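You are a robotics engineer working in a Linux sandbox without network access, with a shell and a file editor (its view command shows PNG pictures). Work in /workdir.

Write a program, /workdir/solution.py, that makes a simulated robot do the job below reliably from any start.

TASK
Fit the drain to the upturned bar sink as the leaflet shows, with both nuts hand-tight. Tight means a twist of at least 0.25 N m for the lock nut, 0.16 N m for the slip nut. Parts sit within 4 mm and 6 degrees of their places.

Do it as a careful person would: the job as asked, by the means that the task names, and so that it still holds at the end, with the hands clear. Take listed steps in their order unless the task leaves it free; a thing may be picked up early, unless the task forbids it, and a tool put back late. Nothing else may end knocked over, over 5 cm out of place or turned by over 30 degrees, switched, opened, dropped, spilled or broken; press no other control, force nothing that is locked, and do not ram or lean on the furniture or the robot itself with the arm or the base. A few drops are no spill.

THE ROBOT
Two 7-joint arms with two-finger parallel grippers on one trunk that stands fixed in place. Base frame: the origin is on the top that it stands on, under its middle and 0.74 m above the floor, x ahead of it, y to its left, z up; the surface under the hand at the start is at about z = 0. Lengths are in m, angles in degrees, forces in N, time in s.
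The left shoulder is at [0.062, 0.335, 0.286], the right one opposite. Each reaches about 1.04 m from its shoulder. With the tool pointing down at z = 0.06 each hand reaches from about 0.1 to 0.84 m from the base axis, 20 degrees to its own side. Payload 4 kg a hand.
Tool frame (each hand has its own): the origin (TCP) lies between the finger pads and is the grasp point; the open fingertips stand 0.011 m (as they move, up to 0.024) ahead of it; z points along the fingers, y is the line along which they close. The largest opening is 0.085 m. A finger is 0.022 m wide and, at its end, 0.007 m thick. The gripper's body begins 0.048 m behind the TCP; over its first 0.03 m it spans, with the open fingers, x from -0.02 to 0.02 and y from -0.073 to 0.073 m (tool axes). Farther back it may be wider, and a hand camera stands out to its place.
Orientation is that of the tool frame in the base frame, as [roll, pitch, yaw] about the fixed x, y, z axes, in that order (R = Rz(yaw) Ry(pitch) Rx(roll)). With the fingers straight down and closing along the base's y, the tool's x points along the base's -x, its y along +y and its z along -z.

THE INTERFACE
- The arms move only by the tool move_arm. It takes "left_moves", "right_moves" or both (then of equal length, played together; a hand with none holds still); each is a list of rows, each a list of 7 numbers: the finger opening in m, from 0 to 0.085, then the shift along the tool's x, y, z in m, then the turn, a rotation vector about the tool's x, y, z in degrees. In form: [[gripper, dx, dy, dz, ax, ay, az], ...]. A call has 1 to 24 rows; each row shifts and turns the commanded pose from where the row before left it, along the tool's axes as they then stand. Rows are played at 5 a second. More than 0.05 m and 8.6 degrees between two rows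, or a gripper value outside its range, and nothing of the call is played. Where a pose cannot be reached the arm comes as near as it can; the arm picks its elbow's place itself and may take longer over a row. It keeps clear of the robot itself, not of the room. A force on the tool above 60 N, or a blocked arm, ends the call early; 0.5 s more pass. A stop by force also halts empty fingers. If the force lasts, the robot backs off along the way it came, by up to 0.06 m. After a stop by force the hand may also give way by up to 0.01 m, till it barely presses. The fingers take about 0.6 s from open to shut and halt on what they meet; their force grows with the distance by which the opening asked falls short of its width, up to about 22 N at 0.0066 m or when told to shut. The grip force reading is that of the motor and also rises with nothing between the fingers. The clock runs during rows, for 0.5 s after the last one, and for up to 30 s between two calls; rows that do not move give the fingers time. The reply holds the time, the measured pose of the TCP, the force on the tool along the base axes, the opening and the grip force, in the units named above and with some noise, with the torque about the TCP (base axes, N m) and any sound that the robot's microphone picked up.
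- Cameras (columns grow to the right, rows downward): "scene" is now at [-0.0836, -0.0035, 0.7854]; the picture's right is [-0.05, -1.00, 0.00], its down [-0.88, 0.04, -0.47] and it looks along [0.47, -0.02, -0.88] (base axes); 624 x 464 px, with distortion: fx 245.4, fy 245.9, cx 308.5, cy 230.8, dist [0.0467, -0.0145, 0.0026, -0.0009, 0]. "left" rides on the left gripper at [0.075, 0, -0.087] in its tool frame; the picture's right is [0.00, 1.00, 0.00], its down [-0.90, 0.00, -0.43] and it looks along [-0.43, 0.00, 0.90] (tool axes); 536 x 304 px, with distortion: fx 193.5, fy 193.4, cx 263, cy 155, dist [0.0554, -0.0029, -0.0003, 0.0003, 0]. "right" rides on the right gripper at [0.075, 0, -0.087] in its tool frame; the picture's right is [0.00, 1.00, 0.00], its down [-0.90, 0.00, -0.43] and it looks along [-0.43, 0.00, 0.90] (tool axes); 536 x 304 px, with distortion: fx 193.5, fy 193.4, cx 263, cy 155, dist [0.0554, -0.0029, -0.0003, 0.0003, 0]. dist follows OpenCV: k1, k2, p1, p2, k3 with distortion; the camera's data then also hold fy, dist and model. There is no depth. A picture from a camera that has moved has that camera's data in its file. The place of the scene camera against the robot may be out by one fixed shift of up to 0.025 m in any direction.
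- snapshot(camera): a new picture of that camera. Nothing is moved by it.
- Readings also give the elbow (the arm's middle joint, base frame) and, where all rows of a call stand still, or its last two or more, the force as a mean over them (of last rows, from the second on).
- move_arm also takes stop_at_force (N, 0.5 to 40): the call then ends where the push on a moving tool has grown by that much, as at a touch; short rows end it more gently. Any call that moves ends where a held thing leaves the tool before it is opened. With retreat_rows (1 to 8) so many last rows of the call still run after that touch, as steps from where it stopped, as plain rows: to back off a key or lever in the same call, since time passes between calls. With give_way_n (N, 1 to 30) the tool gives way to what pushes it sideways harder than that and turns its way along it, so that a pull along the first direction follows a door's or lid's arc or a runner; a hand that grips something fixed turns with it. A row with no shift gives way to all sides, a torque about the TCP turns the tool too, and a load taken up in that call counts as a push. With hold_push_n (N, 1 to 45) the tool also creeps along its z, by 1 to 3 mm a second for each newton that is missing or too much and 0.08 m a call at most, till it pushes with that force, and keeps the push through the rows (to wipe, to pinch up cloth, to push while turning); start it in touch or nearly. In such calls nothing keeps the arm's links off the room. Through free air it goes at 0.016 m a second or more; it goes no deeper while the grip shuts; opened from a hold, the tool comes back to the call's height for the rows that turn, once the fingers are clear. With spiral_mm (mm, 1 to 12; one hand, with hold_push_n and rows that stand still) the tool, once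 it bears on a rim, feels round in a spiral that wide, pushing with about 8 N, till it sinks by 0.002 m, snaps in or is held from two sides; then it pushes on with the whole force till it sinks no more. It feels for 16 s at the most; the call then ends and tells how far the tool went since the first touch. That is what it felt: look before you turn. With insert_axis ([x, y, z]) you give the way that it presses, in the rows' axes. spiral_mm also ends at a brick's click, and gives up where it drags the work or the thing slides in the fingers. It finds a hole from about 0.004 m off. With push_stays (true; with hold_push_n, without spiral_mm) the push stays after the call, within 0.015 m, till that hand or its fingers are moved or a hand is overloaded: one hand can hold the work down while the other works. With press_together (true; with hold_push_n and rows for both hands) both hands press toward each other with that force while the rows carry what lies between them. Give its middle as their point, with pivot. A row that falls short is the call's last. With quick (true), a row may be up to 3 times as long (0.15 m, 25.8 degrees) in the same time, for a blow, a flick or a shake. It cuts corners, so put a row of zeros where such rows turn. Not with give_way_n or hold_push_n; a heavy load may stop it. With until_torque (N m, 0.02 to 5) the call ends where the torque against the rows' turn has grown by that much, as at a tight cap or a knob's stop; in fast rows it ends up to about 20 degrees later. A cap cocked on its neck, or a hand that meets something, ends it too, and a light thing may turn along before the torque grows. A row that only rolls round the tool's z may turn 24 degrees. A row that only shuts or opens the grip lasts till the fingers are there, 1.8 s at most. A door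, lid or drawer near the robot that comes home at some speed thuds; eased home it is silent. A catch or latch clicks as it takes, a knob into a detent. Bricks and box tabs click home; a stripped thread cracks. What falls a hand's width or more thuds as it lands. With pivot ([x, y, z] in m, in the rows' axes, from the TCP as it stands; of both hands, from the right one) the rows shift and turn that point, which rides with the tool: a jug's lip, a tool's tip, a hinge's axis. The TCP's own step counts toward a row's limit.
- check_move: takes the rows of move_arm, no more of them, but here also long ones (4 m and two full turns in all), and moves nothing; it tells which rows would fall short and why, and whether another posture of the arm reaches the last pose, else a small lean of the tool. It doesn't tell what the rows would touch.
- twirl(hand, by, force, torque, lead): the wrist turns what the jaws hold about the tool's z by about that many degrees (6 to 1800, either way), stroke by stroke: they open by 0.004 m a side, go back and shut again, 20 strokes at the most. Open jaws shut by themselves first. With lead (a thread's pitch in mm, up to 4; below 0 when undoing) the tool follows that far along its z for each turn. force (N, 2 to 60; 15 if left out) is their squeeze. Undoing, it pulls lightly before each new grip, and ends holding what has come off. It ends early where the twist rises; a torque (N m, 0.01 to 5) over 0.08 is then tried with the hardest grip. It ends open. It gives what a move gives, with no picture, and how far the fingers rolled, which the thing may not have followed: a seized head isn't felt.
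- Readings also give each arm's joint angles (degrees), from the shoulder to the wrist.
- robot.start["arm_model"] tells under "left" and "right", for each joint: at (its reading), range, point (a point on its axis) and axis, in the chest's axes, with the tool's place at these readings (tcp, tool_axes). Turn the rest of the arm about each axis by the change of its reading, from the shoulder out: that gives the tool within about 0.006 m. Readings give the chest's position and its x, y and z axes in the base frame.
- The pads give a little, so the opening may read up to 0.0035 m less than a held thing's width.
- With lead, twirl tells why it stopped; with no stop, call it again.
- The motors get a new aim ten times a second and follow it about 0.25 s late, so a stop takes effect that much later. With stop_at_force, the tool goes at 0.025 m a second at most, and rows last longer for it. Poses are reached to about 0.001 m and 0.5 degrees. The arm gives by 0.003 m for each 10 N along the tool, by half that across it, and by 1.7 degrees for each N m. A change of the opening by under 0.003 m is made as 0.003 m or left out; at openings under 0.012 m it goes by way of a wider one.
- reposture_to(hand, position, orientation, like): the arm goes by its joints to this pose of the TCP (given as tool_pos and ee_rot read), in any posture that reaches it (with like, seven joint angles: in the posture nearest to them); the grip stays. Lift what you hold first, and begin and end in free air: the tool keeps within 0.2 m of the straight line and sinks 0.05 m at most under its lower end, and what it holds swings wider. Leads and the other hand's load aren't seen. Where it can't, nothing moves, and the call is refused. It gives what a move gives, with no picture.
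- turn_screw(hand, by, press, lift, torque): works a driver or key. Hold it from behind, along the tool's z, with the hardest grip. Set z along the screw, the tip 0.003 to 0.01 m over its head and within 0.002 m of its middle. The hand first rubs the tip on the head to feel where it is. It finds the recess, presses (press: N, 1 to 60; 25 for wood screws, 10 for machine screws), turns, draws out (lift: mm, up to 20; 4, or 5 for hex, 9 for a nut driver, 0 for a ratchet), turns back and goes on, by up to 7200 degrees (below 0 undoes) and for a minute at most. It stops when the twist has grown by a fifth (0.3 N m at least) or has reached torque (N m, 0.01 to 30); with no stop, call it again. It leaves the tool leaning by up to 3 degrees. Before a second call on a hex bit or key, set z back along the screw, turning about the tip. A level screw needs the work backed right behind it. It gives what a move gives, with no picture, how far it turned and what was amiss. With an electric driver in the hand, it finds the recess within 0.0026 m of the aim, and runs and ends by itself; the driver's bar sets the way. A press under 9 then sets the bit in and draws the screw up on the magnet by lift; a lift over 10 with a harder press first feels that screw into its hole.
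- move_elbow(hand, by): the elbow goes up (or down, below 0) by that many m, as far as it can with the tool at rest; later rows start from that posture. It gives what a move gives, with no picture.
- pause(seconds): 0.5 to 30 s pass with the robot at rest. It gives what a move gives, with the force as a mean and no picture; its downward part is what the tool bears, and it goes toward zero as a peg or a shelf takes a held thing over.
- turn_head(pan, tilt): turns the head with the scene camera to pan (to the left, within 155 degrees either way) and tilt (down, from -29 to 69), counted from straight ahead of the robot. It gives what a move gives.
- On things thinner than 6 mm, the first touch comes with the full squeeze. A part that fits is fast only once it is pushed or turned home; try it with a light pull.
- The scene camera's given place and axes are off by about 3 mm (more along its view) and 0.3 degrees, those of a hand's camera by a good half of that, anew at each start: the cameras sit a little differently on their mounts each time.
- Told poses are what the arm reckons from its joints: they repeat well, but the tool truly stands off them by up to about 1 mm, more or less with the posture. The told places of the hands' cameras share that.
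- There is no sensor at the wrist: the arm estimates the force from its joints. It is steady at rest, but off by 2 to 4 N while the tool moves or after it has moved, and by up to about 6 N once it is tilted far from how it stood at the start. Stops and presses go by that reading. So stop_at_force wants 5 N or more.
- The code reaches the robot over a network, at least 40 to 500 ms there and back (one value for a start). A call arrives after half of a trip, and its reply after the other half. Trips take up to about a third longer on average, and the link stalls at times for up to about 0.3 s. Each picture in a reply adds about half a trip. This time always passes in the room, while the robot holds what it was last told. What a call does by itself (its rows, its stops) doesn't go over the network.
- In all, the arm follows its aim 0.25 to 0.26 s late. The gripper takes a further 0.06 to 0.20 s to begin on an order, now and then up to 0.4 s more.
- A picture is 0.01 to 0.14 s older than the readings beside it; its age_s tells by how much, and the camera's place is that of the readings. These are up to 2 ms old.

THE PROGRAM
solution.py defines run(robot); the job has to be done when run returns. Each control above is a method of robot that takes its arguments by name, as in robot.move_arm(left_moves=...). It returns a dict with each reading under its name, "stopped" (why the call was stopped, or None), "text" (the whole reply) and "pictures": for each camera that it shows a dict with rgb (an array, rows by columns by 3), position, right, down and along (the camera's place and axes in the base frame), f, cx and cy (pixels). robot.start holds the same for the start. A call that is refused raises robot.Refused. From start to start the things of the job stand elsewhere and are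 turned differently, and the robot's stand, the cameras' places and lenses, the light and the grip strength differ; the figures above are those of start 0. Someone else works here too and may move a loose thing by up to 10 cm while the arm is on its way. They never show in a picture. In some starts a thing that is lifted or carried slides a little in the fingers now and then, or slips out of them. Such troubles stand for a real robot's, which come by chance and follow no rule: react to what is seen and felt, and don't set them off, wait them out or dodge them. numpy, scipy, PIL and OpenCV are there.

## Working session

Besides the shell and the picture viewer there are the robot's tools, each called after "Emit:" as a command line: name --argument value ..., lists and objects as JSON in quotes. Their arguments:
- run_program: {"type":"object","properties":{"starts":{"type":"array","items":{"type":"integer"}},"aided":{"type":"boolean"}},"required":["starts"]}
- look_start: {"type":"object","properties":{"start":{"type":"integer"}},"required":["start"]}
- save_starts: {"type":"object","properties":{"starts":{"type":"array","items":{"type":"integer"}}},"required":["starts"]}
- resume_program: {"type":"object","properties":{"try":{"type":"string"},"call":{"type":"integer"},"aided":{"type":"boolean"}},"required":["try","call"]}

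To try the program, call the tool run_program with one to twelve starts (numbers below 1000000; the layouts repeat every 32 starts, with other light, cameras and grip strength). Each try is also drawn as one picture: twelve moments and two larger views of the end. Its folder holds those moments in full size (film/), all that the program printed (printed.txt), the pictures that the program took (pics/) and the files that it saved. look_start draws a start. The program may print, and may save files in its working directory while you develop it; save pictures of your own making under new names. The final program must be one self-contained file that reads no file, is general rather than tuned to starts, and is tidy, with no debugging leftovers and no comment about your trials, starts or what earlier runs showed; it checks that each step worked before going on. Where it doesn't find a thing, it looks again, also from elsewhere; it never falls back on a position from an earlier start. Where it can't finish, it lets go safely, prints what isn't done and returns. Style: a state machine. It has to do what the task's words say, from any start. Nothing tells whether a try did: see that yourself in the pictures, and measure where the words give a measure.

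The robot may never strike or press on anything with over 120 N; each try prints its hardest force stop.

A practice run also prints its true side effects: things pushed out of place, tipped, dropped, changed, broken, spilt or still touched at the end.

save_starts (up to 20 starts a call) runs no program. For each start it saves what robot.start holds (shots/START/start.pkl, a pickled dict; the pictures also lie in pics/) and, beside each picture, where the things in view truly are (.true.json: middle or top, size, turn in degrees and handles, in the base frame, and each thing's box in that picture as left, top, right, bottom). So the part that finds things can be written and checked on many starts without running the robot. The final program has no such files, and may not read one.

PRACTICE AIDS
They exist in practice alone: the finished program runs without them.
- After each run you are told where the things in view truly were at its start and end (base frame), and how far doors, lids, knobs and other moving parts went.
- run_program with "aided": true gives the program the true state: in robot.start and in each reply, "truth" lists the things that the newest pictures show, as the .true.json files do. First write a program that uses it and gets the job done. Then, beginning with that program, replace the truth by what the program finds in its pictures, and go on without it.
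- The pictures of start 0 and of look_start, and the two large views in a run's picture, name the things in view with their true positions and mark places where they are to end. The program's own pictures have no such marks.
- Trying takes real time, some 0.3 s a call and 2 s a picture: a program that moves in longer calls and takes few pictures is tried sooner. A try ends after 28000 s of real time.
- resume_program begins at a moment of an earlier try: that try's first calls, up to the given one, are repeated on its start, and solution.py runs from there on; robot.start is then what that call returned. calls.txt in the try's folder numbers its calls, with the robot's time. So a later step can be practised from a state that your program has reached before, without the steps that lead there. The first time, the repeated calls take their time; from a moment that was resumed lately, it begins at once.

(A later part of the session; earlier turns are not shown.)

```bash
cd /workdir; sed -n 380,720p src/g_job.py
```

```text
            self.attempts.pop()
            return self.pick
        self.reach_round(seen, backed(goal, -STANDOFF).moved(seen.p - pose.p), opening)
        there = seen if self.hidden(arm.pose) else self.look_again(arm.picture(), 0.55, 0.4)
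        if there is None or differ(there, seen, 0.005, 12):
            arm.go([goal], step=0.015)
            return self.pick if there else self.find
        arm.grasp(part, seen)
        self.attempts.pop()
        del room.loose[part]
        on_drain = room.on_drain(part, seen)
        if not on_drain:
            arm.withdraw()
        elif arm.feel_toward(arm.aim.moved(max(room.stack_top() + 0.015 - seen.p[2], 0.01) * UP), 12):
            arm.release(opening)
            raise Setback(f"the {part.name} does not come off the drain")
        return self.set_aside if awkward(part, arm.slant) or (on_drain and part in PERCHED) else self.carry

    def reach_round(self, pose, grasp, opening):
        """Feel the way to a grasp. At a ring the fingertips go on down, past it or to the ground."""
        arm, part = self.arm, self.part
        arm.jaws = opening
        arm.settle(backed(grasp, STANDOFF - 0.02))
        touched = arm.feel_toward(grasp, force=10)
        if touched and length(arm.pose.p - grasp.p) > 0.007:
            arm.go([backed(grasp, STANDOFF)], step=0.015)
            raise Setback(f"the fingers met something on the way to the {part.name}")
        if part in RINGS:
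            if touched or arm.feel_toward(grasp.moved(-0.007 * pose.axis), force=7, step=0.002):
                arm.go([arm.aim.moved(-0.0028 * UP)])
        elif touched:
            arm.rise(0.002)
        else:
            arm.settle(grasp)

    def set_aside(self):
        """Put the part down to take it anew; see meanwhile to what it was to rest on."""
        try:
            self.put_on_clearing()
        except NoWay:
            self.put_below()
        return self.check if self.part in PERCHED else self.find

    def put_on_clearing(self):
        """Put the held part on a clear spot of the table, as nearly upright as the hand can."""
        arm, part, poses, costs = self.arm, self.arm.load, [], []
        leans = {np.clip(arm.slant, -most, most) for most in (75, 65, 57, 50, 40, 20)}
        spots = self.room.clearings(arm.aim.p, arm.shoulder)[:24:3]
        for spot, lean, yaw, gap in itertools.product(spots, leans, range(0, 360, 30), (0.002, 0.012)):
            R = attitude(yaw, lean)
            poses.append(Pose(lying(part, spot, R @ arm.held.axis).p + gap * UP - R @ arm.held.p, R))
            costs.append(abs(arm.slant - lean) / 2 + 100 * gap + 3 * length(spot - arm.aim.p))
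        if not poses:
            raise NoWay("there is no clear spot on the table")
        goals = self.choose(poses, lambda arm: np.array(costs), [arm], SNUG)
        above = arm.travel([goal.moved(0.04 * UP) for goal in goals],
                           lambda goal: [backed(goal.moved(-0.04 * UP), by) for by in (0, STANDOFF)])
        self.put_down(above.moved(-0.041 * UP))

    def put_below(self):
        """Put the held part down where the hand is, and be wary of this grasp from now on."""
        goal = self.arm.aim.moved(-self.arm.pose.outward(self.arm.held.p)[2] * UP)
        self.attempts.append((self.part, goal))
        self.put_down(goal)

    def put_down(self, goal):
        arm, part = self.arm, self.arm.load
        arm.feel_toward(goal, force=6)
        self.room.loose[part] = arm.pose.carrying(arm.held)
        self.room.last_seen[part] = self.room.loose[part].p
        arm.release(arm.opening + 0.024)
        arm.go([backed(arm.aim, STANDOFF)], step=0.015)

    def over_outlet(self, yaw, z):
        """The tool pose that holds the part upright on the outlet's axis, its foot at z."""
        R = attitude(yaw, self.arm.slant)
        return Pose(self.room.on_outlet(z).p - R @ self.arm.held.p, R)

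    def release_height(self, yaw):
        """How far down the held part can be taken before the hand would meet the drain."""
        part, level = self.part, self.over_outlet(yaw, 0.0)
        if part in RINGS:
            return 0.159 - level.outward(gripper_blocks(part.width)[0])[:, 2].min()
        if sidelong(part, self.arm.slant):
            return part.seat
        palm = level.outward([[-0.02, 0, PALM], [0.02, 0, PALM]])[:, 2].min()
        return max(part.seat, self.room.stack_top() + 0.005 - palm)

    def blindness(self):
        """For each of YAWS, a cost if the hand's camera would see little of the sink's pads.

        A low camera in line with them has the part in the way, a high one across them the fingers."""
        slant, pads = self.arm.slant, bearing(self.room.sink.R[:, 0])
        worst = np.cos(np.radians(np.array(YAWS) - pads + 90 * (slant > 0)))
        return excess(np.abs(worst) - 0.7, 0.08) * (not -10 < slant < 25)

    def line_up(self, yaw, refit):
        """Bring the held part over the outlet, as the hand's camera shows them both.

        Gives the last picture."""
        arm = self.arm
        for _ in range(4):
            picture = arm.picture()
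            arm.held = refit(picture, self.part, arm.held)
            self.find_sink(picture, [(self.part, arm.pose.carrying(arm.held))])
            goal = self.over_outlet(yaw, self.room.stack_top() + HOVER)
            if length((goal.p - arm.pose.p)[:2]) < 0.008 and arm.pose.apart(goal)[1] < 3:
                break
            arm.settle(goal)
        return picture

    def carry(self):
        """Take the held part over the outlet."""
        arm = self.arm
        poses = [self.over_outlet(yaw, self.room.stack_top() + HOVER) for yaw in YAWS]
        goals = self.choose(poses, lambda arm: self.blindness() + self.wariness(poses), [arm], SNUG)
        arm.travel(goals, lambda goal: [self.over_outlet(goal.yaw, self.release_height(goal.yaw))])
        self.attempts.append((self.part, arm.aim))
        return self.slip_over if sidelong(self.part, arm.slant) else self.lower

    def lower(self):
        """Lower the held part onto the outlet; where it catches, try again a little aside."""
        arm, part, yaw, top = self.arm, self.part, self.arm.aim.yaw, self.room.stack_top()
        for shift in [np.zeros(3), *circle(0.0012, 0, 4), *circle(0.0022, 0, 6)]:
            self.line_up(yaw, fit_held)
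            lowest = self.release_height(yaw)
            arm.settle(self.over_outlet(yaw, top + 0.009).moved(shift))
            press = 0.004 * (lowest == part.seat)
            arm.feel_toward(self.over_outlet(yaw, lowest - press).moved(shift), force=7, step=0.003)
            if arm.pose.outward(arm.held.p)[2] < lowest + 0.004:
                return self.leave
            arm.go([self.over_outlet(yaw, top + 0.015)], step=0.01)
        print(f"The {part.name} does not go on as it is held.")
        return self.set_aside

    def slip_over(self):
        """Pass the slip nut down the tailpiece, which may stand a little aside, onto its thread."""
        arm, yaw, top = self.arm, self.arm.aim.yaw, self.room.stack_top()
        picture = self.line_up(yaw, fit_from_above)
        offset = tube_offset(self.room, picture, picture.hand.carrying(arm.held))
        if offset is None:
            raise Setback("the tailpiece does not show under the slip nut")
        arm.settle(self.over_outlet(yaw, top - 0.005).moved(offset))
        arm.feel_toward(self.over_outlet(yaw, SLIP_NUT.seat - 0.004), force=7, step=0.003)
        if arm.pose.outward(arm.held.p)[2] > SLIP_NUT.seat + 0.015:
            raise Setback("the slip nut caught on the tailpiece")
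        return self.leave

    def leave(self):
        """Let the part go on the outlet and lift the hand off it."""
        arm, part = self.arm, self.part
        self.room.last_seen[part] = self.room.on_outlet(part.seat).p
        arm.release(0.017 if part in RINGS else arm.opening + 0.014)
        self.lift_clear(part.seat + part.height)
        return self.check

    def lift_clear(self, top=0.0):
        tips = self.arm.aim.outward(np.vstack(gripper_blocks(self.arm.jaws)[:2]))[:, 2].min()
        self.arm.rise(max(self.room.stack_top(), top) + 0.025 - tips)

    def check(self):
        """See whether the present part sits in its place, and whether the one before still does."""
        part, room = self.part, self.room
        room.loose.pop(part, None)
        room.fitted[part] = part.seat       # so that the hand keeps clear of it
        try:
            picture = self.look(room.on_outlet(part.seat).p, 0.22, (-22, -12))
        finally:
            del room.fitted[part]
        locate_sink(room, picture)
        pose = fit_seated(room, picture, part)
        if pose:
            self.note_found(picture, pose)
        pose = pose or self.spot(picture, room.sink.p, 0.15)
        if pose and seated(room, part, pose):
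            del room.loose[part]
            room.fitted[part] = part.seat
            return self.next_step()
        print(f"The {part.name} is not in its place.")
        if part in PERCHED and not (pose and room.on_drain(part, pose)):
            below = PARTS[PARTS.index(part) - 1]
            there = fit_seated(room, picture, below)
            if there is None or not seated(room, below, there):
                del room.fitted[below]
                room.last_seen[below] = room.on_outlet(below.seat).p
                return self.check
        return self.fetch if pose else self.find

    def next_step(self):
        if self.part not in self.room.fitted:
            return self.find
        return self.tighten_lock_nut if self.part is LOCK_NUT else self.tighten_slip_nut

    def fetch(self):
        """Choose how to deal with the present part where it was found."""
        part, pose = self.part, self.room.loose[self.part]
        round_outlet = length((pose.p - self.room.sink.p)[:2]) < 0.021 and pose.p[2] < OUTLET_TOP
        return self.press_ring if part in RINGS and round_outlet else self.pick

    def press_ring(self):
        """Press the high side of a cocked ring down the outlet's cone, with the fingers shut."""
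        part, room = self.part, self.room
        ring = room.loose.pop(part)
        spoke = bearing(-ring.axis)
        high = ring.p + tipped_to(ring.axis) @ ((WALL + 0.007) * heading(spoke))
        low = room.on_outlet(part.seat - 0.002).p + (WALL + 0.007) * heading(spoke)

        def path(yaw):
            return [Pose(point + fingertip(0) * UP, attitude(yaw))
                    for point in (np.array([*high[:2], OUTLET_TOP + 0.02]), high + 0.012 * UP, low)]

        goals = self.choose([path(spoke + side)[0] for side in (0, 180)], margin=SNUG, opening=0.002)
        yaw = self.arm.travel(goals, lambda goal: path(goal.yaw), opening=0.002).yaw
        for pose in path(yaw)[1:]:
            if self.arm.feel_toward(pose, force=12):
                break
        self.lift_clear()
        return self.check

    def run_down(self, rolled):
        """Note that the present nut was turned. Tells whether it may be right down by now."""
        nut, fitted = self.part, self.room.fitted
        fitted[nut] = max(fitted[nut] - PITCH * rolled / 360, TIGHT_SEAT[nut])
        return fitted[nut] < TIGHT_SEAT[nut] + 0.002

    def tighten_lock_nut(self):
        """Run the lock nut down from above, a turn at a time, till it is tight."""
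        room, tight = self.room, TIGHT_SEAT[LOCK_NUT]

        def grip_at(yaw, lift=0.0):
            z = max(room.fitted[LOCK_NUT] + 0.0028, tight + 0.0042)
            return jaw_pose(room.on_outlet(z + lift), yaw, 0, LOCK_NUT.width, 0)

        goals = self.choose([grip_at(yaw, 0.04) for yaw in YAWS], margin=SNUG, opening=0.075,
                            extra=lambda arm: [abs(wrap(yaw - bearing(room.sink.p - arm.shoulder))) / 40
                                               for yaw in YAWS])
        arm = self.arm
        yaw = arm.travel(goals, lambda goal: [grip_at(goal.yaw)], opening=0.075).yaw
        for _ in range(8):
            self.find_sink(arm.picture())
            arm.settle(grip_at(yaw, min(max(arm.pose.p[2] - grip_at(yaw).p[2], 0), 0.02)))
            if arm.feel_toward(grip_at(yaw), force=10):
                raise Setback("the fingers met something on the way to the lock nut")
            rolled, stopped = arm.twirl(360, LOCK_TORQUE)
            if self.run_down(rolled) and stopped:
                self.lift_clear()
                self.tight.add(LOCK_NUT)
                return self.find
        del room.fitted[LOCK_NUT]
        raise Setback("the lock nut does not come tight")

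    def stroke_arc(self, first, lean, swing=LONG_STROKE[0]):
        base = self.room.on_outlet(max(self.room.fitted[SLIP_NUT] - 0.002, TIGHT_SEAT[SLIP_NUT]))
        return [jaw_pose(base, yaw, lean, SLIP_NUT.width, 0.0025)
                for yaw in first - np.arange(0, swing + 1, 7.5)]

    def tighten_slip_nut(self):
        """Turn the slip nut by strokes from the side, as the tailpiece stands in the way above."""
        arcs = [self.stroke_arc(yaw, lean) for yaw in YAWS for lean in (STROKE_LEAN, -STROKE_LEAN)]

        def ways_in(arms=None):
            return self.choose([backed(arc[0], 0.06) for arc in arcs], arms=arms, margin=SNUG,
                               opening=STROKE_OPENING, extra=lambda arm: [
                                   arm.burden(arc, 0.0, STROKE_OPENING, SLIP_NUT, True).max()
                                   for arc in arcs])

        ways_in()
        arm = self.arm
        self.find_sink(self.look(self.room.sink.p, 0.32, (0, -12, -22), [arm]))
        start = arm.travel(ways_in([arm]), lambda goal: self.stroke_arc(goal.yaw, goal.lean),
                           opening=STROKE_OPENING)
        arm.settle(backed(self.stroke_arc(start.yaw, start.lean)[0], 0.05))
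        if arm.feel_toward(self.stroke_arc(start.yaw, start.lean)[0], force=10):
            raise Setback("the fingers met something on the way to the slip nut")
        stops = 0
        for _ in range(40):
            # The torque reading drifts over a long swing, so two short ones have to bear a stop out.
            swing, torque = SHORT_STROKE if stops else LONG_STROKE
            arc = self.stroke_arc(start.yaw, start.lean, swing)
            arm.settle(arc[0])
            rolled, stopped = arm.stroke(arc, SLIP_NUT.width, torque)
            arm.set_jaws(STROKE_OPENING)
            stops = stops + 1 if self.run_down(rolled) and stopped else 0
            if stops == 3:
                arm.go([backed(arm.aim, 0.06)], step=0.015)
                self.tight.add(SLIP_NUT)
                return self.finish
            arm.go([pose for pose in arc[::-1] if wrap(pose.yaw - arm.aim.yaw) > -1] or arc[:1])
        del room.fitted[SLIP_NUT]
        raise Setback("the slip nut does not come tight")

    def free_hand(self):
        """Open the hand a little if it carries nothing, and draw it back from the work."""
        arm = self.arm
        arm.aim = arm.pose
        if not arm.load:
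            arm.set_jaws(max(arm.opening + 0.008, arm.jaws))
        if self.at_drain():
            self.lift_clear()
        elif arm.aim.p[2] < 0.1:
            arm.withdraw()

    def at_drain(self):
        return length((self.arm.aim.p - self.room.sink.p)[:2]) < 0.1

    def recover(self):
        """Free the hand after a setback, and go on from how things stand."""
        part, room = self.part, self.room
        if not room.last_seen:
            return self.survey
        with suppress(Setback):
            self.free_hand()
        if self.arm.load:
            return self.set_aside
        if part in room.fitted and room.fitted[part] < part.seat - 0.001:       # on its thread
            return self.next_step()
        return self.check if self.at_drain() or part in room.fitted else self.find

    def finish(self):
        """Put down what is held, take the hands away and say how things stand."""
        if self.room.sink:
            for put in (self.put_on_clearing, self.put_below):
                with suppress(Setback):
                    if self.arm.load:
                        put()
            with suppress(Setback):
                self.free_hand()
            for arm in (self.arm, self.arm.other, self.arm):
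                with suppress(Setback):
                    self.park(arm)
        for part in self.undone:
            print(f"Not done: the {part.name} is not {'tight' if part in self.room.fitted else 'fitted'}.")
        if not self.undone:
            print("The drain is fitted and both nuts are tight.")


def run(robot):
    Job(robot).run()
```

```bash
cd /workdir; cat src/e_arm.py; ls; ls dev
```

```text
# ---------------------------------------------------------------------------- the arms

UPPER_ARM, FOREARM, WRIST = 0.421, 0.314, 0.3095
# Balls that cover the hand behind its palm, with its camera: x, y, z and radius.
HAND_BALLS = np.array([(0.083, -0.01, -0.10, 0.026), (0.083, 0.01, -0.10, 0.026),
                       (0.06, -0.025, -0.16, 0.03), (0.06, 0.025, -0.16, 0.03),
                       (-0.035, 0, -0.103, 0.028), (0, 0, -0.11, 0.04), (0, 0, -0.16, 0.045),
                       (0, 0, -0.21, 0.045), (0, 0, -0.26, 0.045), (0, 0, -0.31, 0.05)])
SNUG, ROOMY = 0.003, 0.018      # least gap to other things at a grasp, and on the way
STANDOFF = 0.075                # from the last look at a part to the grasp


def backed(pose, by):
    return pose.moved(-by * pose.axis)


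class Setback(Exception):
    """A step did not work; the job has to look how things stand and try again."""


class NoWay(Setback):
    """A hand cannot get to where it is needed. Nothing was moved."""


class Link:
    """The robot's controls and its latest readings."""

    def __init__(self, robot):
        self.robot = robot
        self.readings = robot.start

    def call(self, control, **arguments):
        try:
            reply = getattr(self.robot, control)(**arguments)
        except self.robot.Refused as refusal:
            raise Setback(f"{control} was refused: {refusal}") from refusal
        if "left_tool_pos" in reply:
            self.readings = reply
        return reply


class Arm:
    def __init__(self, link, name):
        self.link, self.name = link, name
        self.sense = 1 if name == "right" else -1       # of the first and the last joint
        start = link.readings
        self.shoulder = np.add(start["chest position"], start["arm_model"][name]["point"][1])
        self.shoulder[:2] = start["arm_model"][name]["point"][0][:2]
        self.room = self.other = None
        self.aim = self.pose            # the commanded pose, which the rows build on
        self.jaws = WIDEST
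        self.mount = np.zeros(6)
        self.calibrated = False
        self.load = self.held = None    # the part in the jaws, and its pose in the tool frame
        self.gripped = 0.0              # the opening at which the jaws closed on it

    def reading(self, name):
        return self.link.readings[f"{self.name}_{name}"]

    @property
    def pose(self):
        axes = Rotation.from_euler("xyz", self.reading("ee_rot"), degrees=True).as_matrix()
        return Pose(np.array(self.reading("tool_pos"), float), axes)

    @property
    def opening(self):
        return self.reading("opening")

    @property
    def joints(self):
        return np.array(self.reading("joint angles"), float)

    @property
    def slant(self):
        """The lean of the tool at which the held part stands upright."""
        return np.degrees(np.arctan2(self.held.axis[0], -self.held.axis[2]))

    def picture(self):
        data = self.link.call("snapshot", camera=self.name)["pictures"][self.name]
        return Picture(data, self.mount, self.pose, self.opening)

    def links(self):
        """Cylinders that cover this arm as it stands."""
        pose, elbow = self.pose, np.array(self.reading("elbow"))
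        wrist = pose.p - WRIST * pose.axis
        return [rod(self.shoulder, elbow, 0.05), rod(elbow, wrist, 0.05),
                rod(wrist, pose.outward([0.03, 0, -0.06]), 0.075)]

    # ---- planning

    def elbows(self, wrists):
        """Where the elbow is for each place of the wrist, when it is kept high."""
        reach = wrists - self.shoulder
        span = length(reach)
        cosine = (UPPER_ARM ** 2 + span ** 2 - FOREARM ** 2) / (2 * UPPER_ARM * span)
        rise = (np.arcsin(reach[..., 2] / span) + np.arccos(np.clip(cosine, -1, 1)))[..., None]
        return self.shoulder + UPPER_ARM * (np.cos(rise) * unit(reach * [1, 1, 0]) + np.sin(rise) * UP)

    def balls(self, poses, opening=None):
        """Middles and radii of balls that cover the hand, its load and the forearm at each pose."""
        corners = gripper_blocks(self.jaws_width() if opening is None else opening)
        if self.load:
            corners += [self.held.outward(circle(r, z)) for r, z, _ in self.load.profile[1::2]]
        balls = np.vstack([np.pad(np.vstack(corners), ((0, 0), (0, 1))), HAND_BALLS])
        p, R = np.array([pose.p for pose in poses]), np.array([pose.R for pose in poses])
        wrist = p - WRIST * R[:, :, 2]
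        elbow = self.elbows(wrist)
        points = np.concatenate([p[:, None] + np.einsum("nij,kj->nki", R, balls[:, :3]),
                                 np.stack([elbow, (elbow + wrist) / 2], axis=1)], axis=1)
        return points, np.append(balls[:, 3], [0.05, 0.05])

    def closes_in(self, poses):
        """Whether a path comes close to the other arm, and closer than at its start."""
        points, radii = self.balls([self.aim] + poses)
        gaps = np.min([cylinder_gap(points, *link) - radii for link in self.other.links()], axis=(0, 2))
        return gaps.min() < min(gaps[0] - 0.005, SNUG)

    def burden(self, poses, margin, opening=None, without=None, alone=False, passing=False):
        """A cost for each tool pose: infinite out of reach or within margin of something.

        The part named by without is no obstacle; with alone, the other arm will make way.
        With a roomy margin, the hand must also keep out of all that is not known to be free."""
        p, R = np.array([pose.p for pose in poses]), np.array([pose.R for pose in poses])
        wrist = p - WRIST * R[:, :, 2]
        reach, elbow = wrist - self.shoulder, self.elbows(wrist)
        span = length(reach)
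        bend = np.degrees(np.arccos(np.clip(np.sum(unit(wrist - elbow) * R[:, :, 2], axis=1), -1, 1)))
        twist = np.abs(wrap(bearing(R[:, :, 1].T) + 90 - bearing(reach.T))) * (not passing)

        points, radii = self.balls(poses, opening)
        other = [(self.other.shoulder, UP, 0.3, 0.05)] if alone else self.other.links()
        gaps = np.min(self.room.gaps(points, without, other) - radii, axis=-1)
        over_table = np.min(points[..., 2] - radii, axis=1) + Room.SINKAGE
        to_edge = np.min(self.room.inside(points) - radii, axis=1)
        to_unknown = self.room.unknown(points, radii)
        doubt = excess(0.04 - to_edge, 0.02) + excess(0.035 - to_unknown, 0.02).sum(axis=0)

        cost = (excess(0.30 - span, 0.025) + excess(span - 0.65, 0.04) + excess(bend - 95, 12)
                + excess(35 - bend, 7) + excess(twist - 80, 35) + excess(0.03 - gaps, 0.012).sum(axis=0)
                + doubt * (5 if passing else 1))
        fits = ((span > 0.258) & (span < 0.718) & (bend < 113) & (twist < 150)
                & (np.abs(bearing(reach.T)) < 165) & (gaps.min(axis=0) > margin) & (over_table > margin)
                & (to_unknown.min(axis=0) > margin - 0.008))
        return np.where(fits, cost, np.inf)

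    def jaws_width(self):
        return self.opening if self.load else self.jaws

    def polar(self, pose):
        """A pose as the wrist's bearing and distance from the shoulder, height, twist and lean."""
        reach = pose.p - WRIST * attitude(pose.yaw, pose.lean)[:, 2] - self.shoulder
        return np.array([bearing(reach), length(reach[:2]), pose.p[2],
                         wrap(pose.yaw - bearing(reach)), pose.lean])

    def from_polar(self, around, out, z, twist, lean):
        R = attitude(around + twist, lean)
        p = self.shoulder + out * heading(around) + WRIST * R[:, 2]
        return Pose(np.array([p[0], p[1], z]), R)

    def sweep(self, first, last, lowest):
        """Poses between two polar poses. Those out of reach sink, but not below lowest."""
        swing = min(7, 3 / max(first[1], last[1]))
        count = 1 + int(np.max(np.abs(last - first) / (swing, 0.03, 0.04, 15, 10)))
        steps = np.linspace(first, last, count + 1)[1:]
        _, out, z, _, lean = steps.T
        ceiling = (self.shoulder[2] + np.sqrt(np.maximum(0.7 ** 2 - out ** 2, 0))
                   - WRIST * np.cos(np.radians(lean)))
        steps[:, 2] = np.minimum(z, np.maximum(ceiling, lowest))
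        return [self.from_polar(*step) for step in steps]

    def routes(self, origin, goal):
        """Ways to the goal from here or nearby, best first: up, round the shoulder, and down."""
        first, last = self.polar(origin), self.polar(goal)
        wound = self.sense * self.joints[6]
        first[3] = wound + wrap(first[3] - wound)
        high = max(first[2], last[2], 0.37)
        found = []
        for start, end, out in itertools.product(
                {min(first[2] + rise, high) for rise in (0, 0.05, 0.11, 0.2, 1)},
                {min(last[2] + rise, high) for rise in (0, 0.08, 1)}, (None, 0.19, 0.3, 0.42, 0.5)):
            if out and min(start, end) < high:
                continue
            stops = [np.array([*first[:2], start, *first[3:]]), np.array([*last[:2], end, *last[3:]])]
            if out:
                stops[1:1] = [np.array([stop[0], out, high, stop[3], 0]) for stop in stops]
            up = self.sweep(first, stops[0], first[2]) if start > first[2] else []
            across = [pose for a, b in zip(stops, stops[1:])
                      for pose in self.sweep(a, b, min(first[2], last[2]))]
            route = up + across + (self.sweep(stops[-1], last, last[2]) if end > last[2] else [])
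            cost = self.crossing_cost(route[:-1], (origin, goal))
            if min(pose.p[2] for pose in across) > high - 0.001 and not (out or self.closes_in(route)):
                cost = min(cost, 1000)      # above everything on the table: the last resort
            travel = sum(length(b.p - a.p) for a, b in zip([origin] + route, route))
            found.append((cost + 2 * travel, route[:-1] + [goal]))
        return [route for cost, route in sorted(found, key=rating) if np.isfinite(cost)]

    def detours(self, goal):
        """Ways to the goal that begin with a step aside, to get out of a narrow place."""
        steps = [[self.aim.moved(share * step) for share in (0.3, 0.6, 1)]
                 for step in np.vstack([circle(0.05, 0.08), circle(0.08, 0.18)])]
        costs = [self.burden(step, SNUG, passing=True).sum() for step in steps]
        return [steps[k] + route for k in np.argsort(costs) if np.isfinite(costs[k])
                for route in self.routes(steps[k][-1], goal)[:1]]

    def crossing_cost(self, poses, ends):
        """The cost of passing these poses; straight above the ends a snug gap will do."""
        if not poses:
            return 0.0
        at_ends = [min(length((pose.p - end.p)[:2]) + end.apart(pose)[1] / 200 for end in ends) < 0.02
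                   for pose in poses]
        cost = self.burden(poses, np.where(at_ends, -0.001, ROOMY), passing=True)
        cost = np.where(at_ends & np.isfinite(cost), 0, cost)
        return cost.max() / 2 + cost.sum() / 5

    # ---- moving

    def rows(self, poses):
        steps = [b.seen_from(a) for a, b in zip([self.aim] + poses, poses)]
        return [[float(v) for v in (self.jaws, *step.p,
                                    *Rotation.from_matrix(step.R).as_rotvec(degrees=True))]
                for step in steps]

    def can_follow(self, poses):
        poses = poses[::-1][::-(-len(poses) // 24)][::-1]
        try:
            reply = self.link.call("check_move", **{f"{self.name}_moves": self.rows(poses)})
        except Setback:
            return False
        return "would fall short" not in reply["text"]

    def follow(self, poses, step=0.035, swing=8.0, **guards):
        """Play a path. Gives why it was stopped, if it was."""
        aims = []
        for a, b in zip([self.aim] + poses, poses):
            count = int(np.max(np.divide(a.apart(b), (step, swing)))) + 1
            aims += [a.toward(b, (k + 1) / count) for k in range(count)]
        for k in range(0, len(aims), 24):
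            batch = aims[k:k + 24]
            reply = self.link.call("move_arm", **{f"{self.name}_moves": self.rows(batch)}, **guards)
            far, angle = self.pose.apart(batch[-1])
            self.aim = self.pose if reply["stopped"] or far > 0.002 or angle > 1.5 else batch[-1]
            self.check_hold(reply)
            if reply["stopped"] or far > 0.012 or angle > 6:
                return reply["stopped"] or "the arm fell short"
        return None

    def go(self, poses, **pace):
        stopped = self.follow(poses, **pace)
        if stopped:
            raise Setback(f"the {self.name} arm was stopped: {stopped}")

    def settle(self, goal):
        """Go straight to a nearby pose and take out what is left of the error."""
        self.go([goal, goal], step=0.015, swing=5)
        far, angle = self.pose.apart(goal)
        if far > 0.0008 or angle > 0.8:
            self.aim = self.pose
            self.go([goal, goal])

    def route_to(self, goal, then=()):
        """A route that the arm can follow, and the poses after it; None if there is none."""
        routes = self.routes(self.aim, goal) or self.detours(goal)
        return next((route for route in routes[:3] if self.can_follow(route + list(then))), None)

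    def travel(self, goals, onward=lambda goal: (), opening=None):
        """Go to the first of these poses that can be got to, and be gone on from."""
        self.jaws = opening or self.jaws
        for goal in goals:
            route = self.route_to(goal, onward(goal))
            if route:
                for k in range(0, len(route), 9):
                    self.go(route[k:k + 9], step=0.03 if self.load else 0.045)
                    self.straighten()
                self.go([goal])
                return goal
        raise NoWay(f"the {self.name} hand has no way to where it is needed")

    def straighten(self):
        """Bring a strayed elbow back up, so that the arm stands as it was planned."""
        wrist = self.aim.outward(-WRIST * UP)
        around, upper = bearing(wrist - self.shoulder), self.elbows(wrist) - self.shoulder
        regular = [self.sense * around, np.degrees(np.arctan2(upper @ heading(around), upper[2])), 0]
        for _ in range(int((abs(self.joints[2]) + 15) // 35)):
            like = self.joints
            like[:3] += min(1, 35 / (abs(like[2]) + 1)) * (regular - like[:3])
            try:
                reply = self.link.call(
                    "reposture_to", hand=self.name, position=self.aim.p.tolist(), like=like.tolist(),
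                    orientation=Rotation.from_matrix(self.aim.R).as_euler("xyz", degrees=True).tolist())
            except Setback:
                return
            if reply["stopped"]:
                self.aim = self.pose
            self.check_hold(reply)

    def feel_toward(self, goal, force=8.0, step=0.005):
        """Go slowly toward a pose. Tells whether something was touched on the way."""
        stopped = self.follow([goal], step=step, stop_at_force=force)
        if stopped and "force" not in stopped:
            raise Setback(f"the {self.name} arm was stopped: {stopped}")
        return bool(stopped)

    def rise(self, by):
        self.go([self.aim.moved(max(by, 0) * UP)], step=0.02)

    def withdraw(self):
        """Leave a low spot: upward, or backward if the robot's own body is above."""
        if self.can_follow([self.aim.moved(z * UP) for z in (0.03, 0.07, 0.12)]):
            self.rise(0.04)
        else:
            self.go([self.aim.moved(0.005 * UP), backed(self.aim, STANDOFF)], step=0.02)

    def set_jaws(self, opening):
        self.jaws = min(opening, WIDEST)
        self.follow([self.aim])

    def grasp(self, part, pose):
        """Shut the jaws on a part that has this pose."""
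        self.set_jaws(0.0)
        if not -0.004 < self.opening - span(part, pose) < 0.0025:
            raise Setback(f"the jaws did not close on the {part.name}")
        held = pose.seen_from(self.pose)
        middle = held.outward(part.height / 2 * UP)
        middle[1] = np.sign(middle[1]) * WALL if pinched(part, pose) else 0.0
        axis = unit(held.axis * [1, 0, 1])
        self.held = Pose(middle - part.height / 2 * axis, frame_along(axis))
        self.load, self.gripped = part, self.opening
        self.room.lifted.add(part)

    def release(self, opening):
        self.load = None
        self.set_jaws(opening)

    def twirl(self, by, torque):
        """Screw a nut on from above. Gives how far the fingers rolled and if the twist rose."""
        before = self.joints[6]
        reply = self.link.call("twirl", hand=self.name, by=by, torque=torque, lead=1000 * PITCH)
        self.aim, self.jaws = self.pose, max(self.opening, 0.072)
        wound = self.sense * (self.joints[6] - before)
        self.go([Pose(self.aim.p, self.aim.R @ turn(share * wound * UP)) for share in (0.3, 0.6, 1)])
        if reply["stopped"] and "twist" not in reply["stopped"]:
            raise Setback(f"the nut could not be turned: {reply['stopped']}")
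        return reply["fingers rolled"], bool(reply["stopped"])

    def stroke(self, arc, width, torque):
        """Shut the jaws and swing along an arc. Gives the angle swung and if the twist rose."""
        self.set_jaws(0.0)
        if abs(self.opening - width) > 0.008:
            raise Setback("the jaws did not close on the nut")
        stopped = self.follow(arc[1:], until_torque=torque)
        if stopped and "torque" not in stopped and "twist" not in stopped:
            raise Setback(f"the nut could not be turned: {stopped}")
        if abs(self.opening - width) > 0.008:
            raise Setback("the jaws slid off the nut")
        return abs(wrap(self.pose.yaw - arc[0].yaw)), bool(stopped)

    def check_hold(self, reply):
        if self.load and ("left the tool" in (reply["stopped"] or "") or self.opening < 0.5 * self.gripped):
            part, self.load = self.load, None
            self.room.last_seen[part] = self.pose.outward(self.held.p)
            raise Setback(f"the {part.name} slipped out of the jaws")


dev
pics
runs
shots
solution.py
src
start0
bare.py
bare2.py
bbrass.py
bench.py
bheld.py
bodd.py
bseat.py
build.sh
bwash.py
cal.py
calpad.py
counter
drops.py
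ds.py
e.py
ed.py
ev.sh
fake.py
final_v1.py
lay.py
lay.txt
lib0.py
m.png
mont.py
p.py
plan.py
resume.py
show.sh
showfalse.py
t.py
t2.py
vis.py
x1.py
x10.py
x11.py
x12.py
x13.py
x2.py
x3.py
x4.py
x5.py
x6.py
x7.py
x8.py
x9.py
x_truth.py
z_dev.py
```

```bash
cd /workdir/dev; cat ds.py; cat build.sh; cat drops.py; cat z_dev.py; cat ev.sh; cat show.sh; cat showfalse.py; ls ../runs | tail -30; du -sh ../runs; df -h /workdir | tail -1
```

```text
import sys,glob,json,re,os,time,cv2,numpy as np
sys.path.insert(0,'/workdir/dev')
from mont import mont
src=''.join(open(f).read() for f in sorted(glob.glob('/workdir/src/[a-z]_*.py')))
exec(compile(src,'sol','exec'))
A0=np.column_stack([[0,1,0],[-0.9026,0,-0.4307],[-0.4307,0,0.9026]])
NAMES={p.name:p for p in PARTS}; NAMES['flanged tailpiece']=TAILPIECE
def pic(f,opening=0.085,mount=np.zeros(6)):
    d=json.load(open(f.replace('.png','.json'))); d['rgb']=cv2.imread(f)[:,:,::-1].copy()
    hand=None
    if 'scene' not in f:
        R=np.column_stack([d[k] for k in('right','down','along')])@A0.T
        hand=Pose(np.array(d['position'])-R@CAMERA,R)
    p=Picture(d,mount,hand,opening); p.bgr=d['rgb'][:,:,::-1].copy(); p.f=f
    return p
def truth(k):
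    T={}
    for c in('scene','left','right'):
        for t in json.load(open('/workdir/shots/%d/pics/000_%s.true.json'%(k%32,c)))['things']: T[t['name']]=t
    return T
def draw(p,items,s=4,half=60,centre=None,mask=True):
    im=cv2.resize(p.bgr,None,fx=s,fy=s,interpolation=cv2.INTER_CUBIC)
    if mask:
        for c in cv2.findContours(cv2.resize((p.cover==0).astype(np.uint8),None,fx=s,fy=s,interpolation=0),cv2.RETR_LIST,cv2.CHAIN_APPROX_NONE)[0]: cv2.polylines(im,[c],True,(255,255,0),1)
    U=[]
    for o,pose in items:
        uv,n=p.trace(o,pose);U.append(uv)
        for a,b in zip((uv+.5)*s-.5,n):
            cv2.circle(im,tuple(int(v*16) for v in a),14,(0,255,0),-1,cv2.LINE_AA,4)
    if centre is None:
        U=np.vstack(U);centre=(U.min(0)+U.max(0))/2
    if half is None: return im
    return cv2.getRectSubPix(im,(int(2*half*s),int(2*half*s)),tuple(float(v) for v in np.array(centre)*s))
import pickle
def load(run):
    out=[]
    with open(glob.glob('/workdir/runs/%s*/log.pkl'%run)[0],'rb') as f:
        while True:
            try: out.append(pickle.load(f))
            except EOFError: return out
def rpic(r):
    d=dict(r['data']); d['rgb']=cv2.imdecode(r['png'],1)
    p=Picture(d,r['mount'],None if r['hand'] is None else Pose(*r['hand']),r['opening']); p.bgr=d['rgb'][:,:,::-1].copy(); p.truth=r['truth']; p.n=r['n']
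    return p
def rroom(r):
    room=Room([np.array([.06,.33,.286]),np.array([.06,-.33,.286])],0); room.sink=Pose(*r['sink']); room.fitted={NAMES[k]:v for k,v in r['fitted'].items()}
    room.bounds=np.array([[1,0,-2.]]); return room
def tpose(r,part):
    t=r['truth'].get(part.name)
    return t and Pose(np.array(t['centre'])-part.height/2*UP,np.eye(3))
def crop(p,point,half=50,s=4):
    return draw(p,[],s,half,p.pixels(np.array(point)),False)

def checked(run,r):
    if r['state'] not in('check','confirm') or r['hand'] is None: return None
    if int(run[:3])>=23 and r['state']=='check' and r['fitted']: return NAMES[list(r['fitted'])[-1]]
    return r['part'] and NAMES[r['part']]
RUNS=sorted(os.path.basename(os.path.dirname(f)) for f in glob.glob('/workdir/runs/*/log.pkl'))
#!/bin/bash
# build.sh final | dev [extra files]
cd /workdir
if [ "$1" = final ]; then cat src/[a-z]_*.py > solution.py; else shift; cat src/[a-z]_*.py dev/z_dev.py "$@" > solution.py; fi
python3 -c "import ast;ast.parse(open('solution.py').read())" && wc -l solution.py
import random
RNG = random.Random()
_c2 = Link.call
def dropcall(self, control, **a):
    job = DEV['job']; arm = job.arm if job else None
    key = arm and arm.name + '_moves'
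    if control == 'move_arm' and arm.load and DEV['state'] == 'carry' and DROPS.get(arm.load.name, 0) > 0 and key in a and 'stop_at_force' not in a:
        rows = a[key]
        if RNG.random() < len(rows) / 16 or length((arm.pose.p - job.room.sink.p)[:2]) < 0.07:
            k = RNG.randrange(len(rows)); DROPS[arm.load.name] -= 1
            rows = [list(r) for r in rows[:k + 2]]
            for r in rows[k:]: r[0] = min(arm.opening + 0.008, WIDEST)
            _c2(self, control, **{key: rows})
            print('   ## DROP', arm.load.name, 'from', np.round(arm.pose.p, 3)); arm.aim = arm.pose
            return _c2(self, control, **{key: [[0.0] * 7]})
    return _c2(self, control, **a)
Link.call = dropcall
def skip_to(job, part):
    for p in PARTS[:PARTS.index(part)]:
        job.room.fitted[p] = TIGHT_SEAT.get(p, p.seat); job.tight.add(p); job.room.loose.pop(p, None); job.room.lifted.add(p)


# ======== development harness
import pickle, time, traceback
_print = print
def print(*a, **k):
    with open('dev.txt', 'a') as f: _print(*a, file=f, **k)
DEV = dict(truth={}, n=0, job=None, log=[], state='')
_call = Link.call
def call(self, control, **a):
    r = _call(self, control, **a)
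    DEV['n'] += 1
    if control == 'snapshot':
        DEV['truth'] = {t['name'].replace('flanged ', ''): t for t in r.get('truth', [])}
    elif control != 'check_move':
        ex = [l for l in r['text'].split('\n') if not l.startswith(('clock','left_','right_','chest','head pan','taken','left joints','right joints'))]
        if ex: print('     >>', DEV['n'], control, [e[:110] for e in ex])
    elif 'fall short' in r['text']:
        print('     >> check', r['text'][-150:].replace('\n', ' '))
    return r
Link.call = call
_pinit = Picture.__init__
def pinit(self, data, mount, hand=None, opening=None):
    _pinit(self, data, mount, hand, opening)
    job = DEV['job']; self.truth = DEV['truth']
    ok, jpg = cv2.imencode('.png', data['rgb'])
    d = {k: v for k, v in data.items() if k != 'rgb'}
    rec = dict(n=DEV['n'], state=DEV['state'], data=d, png=jpg, mount=mount, hand=None if hand is None else (hand.p, hand.R), opening=opening, truth=self.truth,
               part=job.undone[0].name if job.undone else None, arm=job.arm.name, load=bool(job.arm.load), held=None if job.arm.held is None else (job.arm.held.p, job.arm.held.R),
               sink=None if job.room.sink is None else (job.room.sink.p, job.room.sink.R), fitted={p.name: z for p, z in job.room.fitted.items()})
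    with open('log.pkl', 'ab') as f: pickle.dump(rec, f)
Picture.__init__ = pinit
def mm(v): return np.round(np.asarray(v) * 1000, 1).tolist()
def err(part, pose, picture):
    t = picture.truth.get(part.name)
    s = 'at %s tilt %.0f' % (mm(pose.p), angle_between(pose.axis, UP))
    if t: s += ' err %s (true tilt %s)' % (mm(pose.outward(part.height / 2 * UP) - t['centre']), t['tilt'])
    return s
def hook(name, show):
    f = globals()[name]
    def g(*a, **k):
        r = f(*a, **k); s = show(r, *a, **k)
        if s: print('   ', DEV['n'], name, s)
        return r
    globals()[name] = g
def _sink(r, room, picture, held=()):
    t = picture.truth.get('bar sink')
    return '%s %s yaw %.1f' % (r, mm(room.sink.p[:2]) if room.sink else None, bearing(room.sink.R[:, 0]) if room.sink else 0) + (' err %s' % mm(room.sink.p[:2] - t['centre'][:2]) if t and r else '')
hook('locate_sink', _sink)
hook('mount_error', lambda r, room, v: 'NONE (does not show)' if r is None else '%d views %s %s sink %s' % (len(v), mm(r[:3]), np.round(r[3:], 2), mm(room.sink.p[:2])))
def _best(r, room, picture, part, near=None, reach=0, thorough=False, shun=(), witness=None):
    m, pose = r; mine = part is DEV['job'].part
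    t = picture.truth.get(part.name)
    good = pose is not None and t and length(pose.outward(part.height / 2 * UP) - t['centre']) < (0.01 if picture.hand is not None else 0.04)
    if not mine and (m < (0.6 if picture.hand is not None else 0.4) or good or not picture.truth): return
    return '%s e%d %.2f %s' % (part.name + ' W' * bool(witness), 1 + 2 * thorough, m, err(part, pose, picture) if pose else (t and (t['centre'], t['tilt'])))
hook('best_match', _best)
_again = Job.look_again
def again(self, picture, sure, enough):
    m, p = fit_resting(self.room, picture, self.part, self.room.loose[self.part])
    print('   ', DEV['n'], 'again %.2f' % m, err(self.part, p, picture))
    return _again(self, picture, sure, enough)
Job.look_again = again
def _held(r, picture, part, held):
    pose = picture.hand.carrying(r)
    return 'kept ' + err(part, pose, picture) if r is held else 'SLIDE %s %.1f  %s' % (mm(r.p - held.p), angle_between(r.axis, held.axis), err(part, pose, picture))
hook('fit_held', _held)
def _seat(r, room, picture, part):
    t = picture.truth.get(part.name)
    return '%s %s' % (part.name, r and '%s tilt %.0f' % (mm(r.p - room.on_outlet(part.seat).p), angle_between(r.axis, UP))) + (' true %s %s tilt %s yaw %s' % (t['centre'], t['foot_top_z'], t['tilt'], t['yaw']) if t else '')
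hook('fit_seated', _seat)
def method(cls, name, show):
    f = getattr(cls, name)
    def g(self, *a, **k):
        r = f(self, *a, **k); print('   ', DEV['n'], self.name, name, show(self, r, *a, **k)); return r
    setattr(cls, name, g)
method(Arm, 'travel', lambda s, r, *a, **k: '%s yaw %.0f lean %.0f q %s' % (np.round(r.p, 3), wrap(r.yaw), r.lean, np.round(s.reading('joint angles')).astype(int).tolist()))
method(Arm, 'feel_toward', lambda s, r, goal, *a, **k: '%s left %s F %s' % (r, mm(goal.p - s.pose.p), s.reading('wrist_force')) + (' foot %.4f' % s.pose.outward(s.held.p)[2] if s.load else ''))
method(Arm, 'grasp', lambda s, r, *a: 'opening %.4f force %s held %s slant %.0f' % (s.opening, s.reading('grasp_force'), mm(s.held.p), s.slant))
method(Arm, 'stroke', lambda s, r, *a: '%.0f %s opening %.4f Mz %s F %s q %s' % (r[0], r[1], s.opening, s.reading('moment')[2], s.reading('wrist_force'), np.round(s.joints[4:]).astype(int).tolist()))
def state(name):
    f = getattr(Job, name)
    def g(self):
        DEV['state'] = name
        print('== %s [%s] call %d t=%.0f' % (name, self.undone[0].name if self.undone else '', DEV['n'], self.link.readings['clock']))
        return f(self)
    setattr(Job, name, g)
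for n in 'survey find pick set_aside carry lower slip_over check fetch press_ring tighten_lock_nut tighten_slip_nut confirm recover finish give_up'.split():
    if hasattr(Job, n): state(n)
def run(robot):
    job = DEV['job'] = Job(robot)
    try:
        if 'dev_main' in globals(): dev_main(job)
        else: job.run()
    except Exception:
        print(traceback.format_exc()[-1500:]); _print(traceback.format_exc()[-600:])
    _print(*[l[:90] for l in open('dev.txt').read().split('\n') if l.startswith(('Setback', 'The ', 'Not done', 'RES'))][-14:], sep='\n')
ALL = {}
def true_gaps(arm, pose):
    corners = gripper_blocks(arm.jaws_width())
    if arm.load: corners += [arm.held.outward(circle(r, z)) for r, z, _ in arm.load.profile[1::2]]
    balls = np.vstack([np.pad(np.vstack(corners), ((0, 0), (0, 1))), HAND_BALLS])
    w = pose.outward(-WRIST * UP); e = arm.elbows(w)
    P = np.vstack([pose.outward(balls[:, :3]), np.linspace(e, w, 5)]); r = np.append(balls[:, 3], [0.045] * 5)
    out = {}
    for name, t in ALL.items():
        q = (P - t['centre']) @ turn(t['yaw'] * UP); h = np.array(t['size']) / 2
        if name == 'drain leaflet':
            d = np.stack([np.abs(q[:, 0]) - h[0], (np.abs(q[:, 1]) - h[1] * (1 - P[:, 2] / 0.265)) * 0.94, P[:, 2] - 0.265], 1)
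        elif name == 'sink clip carton' or (name in ('tailpiece', 'lock shell') and DEV['job'].undone and name != DEV['job'].part.name and name not in [p.name for p in DEV['job'].room.fitted] and t['centre'][2] < 0.06):
            d = np.abs(q) - h
        else: continue
        out[name] = np.min(length(np.maximum(d, 0)) - r)
    return out
_follow = Arm.follow
def follow(self, poses, *a, **k):
    ALL.update(DEV['truth']); worst = {}
    for a0, b0 in zip([self.aim] + poses, poses):
        for s in (0.5, 1):
            for name, g in true_gaps(self, a0.toward(b0, s)).items():
                if g < worst.get(name, (0.02 if name[0] in 'ds' else 0.006,))[0]: worst[name] = (round(g, 3), np.round(b0.p, 3).tolist())
    if worst: print('   ## NEAR', DEV['n'], self.name, DEV['state'], worst)
    return _follow(self, poses, *a, **k)
Arm.follow = follow
hook('fit_from_above', _held)
hook('tube_offset', lambda r, room, picture, nut: 'NONE (does not show)' if r is None else str(mm(r)))
#!/bin/bash
# ev.sh run : the notable events of a run
for d in /workdir/runs/$1*; do echo "--- $(basename $d)"; f=$d/dev.txt; [ -f $f ] || f=$d/printed.txt
sed -e "s/'stops so far[^']*', //" $f | grep -E "Setback|not in its|nowhere|does not|DROP|NEAR|Traceback|Error|limit|blocked|heard|fell short|feel_toward True left \[[^]]*, -?[0-9]{2,}\.[0-9]\]|Not done|== (set_aside|press_ring)" | grep -v "heard: thud', 'stopped" | cut -c1-${W:-140} | head -${N:-30}; done
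#!/bin/bash
# show.sh run [from-line-pattern]
grep -v -E "\['stops so far[^']*'\]" /workdir/runs/$1*/dev.txt | sed -e "s/'stops so far[^']*', //" | awk '/>> check/{c++; if(c>2) next} !/>> check/{c=0} {print}' | cut -c1-${W:-170}
from ds import *
R=pickle.load(open('/tmp/bench%s.pkl'%sys.argv[1],'rb'))
logs={}
ims=[];lab=[]
for name in sys.argv[2:]:
    part=globals()[name]
    X=sorted([x for x in R if x[2]==part.name and x[5] is not None],key=lambda x:-x[4])[:24//len(sys.argv[2:])]
    for x in X:
        if x[0] not in logs: logs[x[0]]={r['n']:r for r in load(x[0])}
        r=logs[x[0]][x[1]];p=rpic(r);pose=Pose(*x[5]);room=rroom(r)
        ims.append(draw(p,[(part_outline(part,pose,p.camera.p,room.stack(without=part)),pose)],3,45,None,False));lab.append('%s %d m%.2f z%.3f'%(x[0][-2:],x[1],x[4],pose.p[2]))
mont(ims,'dev/m.png',6,1,lab)
086_start57
087_start73
088_start74
089_start76
090_start76
091_start77
091_start78
091_start79
091_start80
091_start81
091_start82
091_start83
091_start84
091_start85
091_start86
091_start87
091_start88
092_start84
093_start100
093_start89
093_start90
093_start91
093_start92
093_start93
093_start94
093_start95
093_start96
093_start97
093_start98
093_start99
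4.6G	../runs
/dev/vda        252G  6.2G   76G   8% /
```

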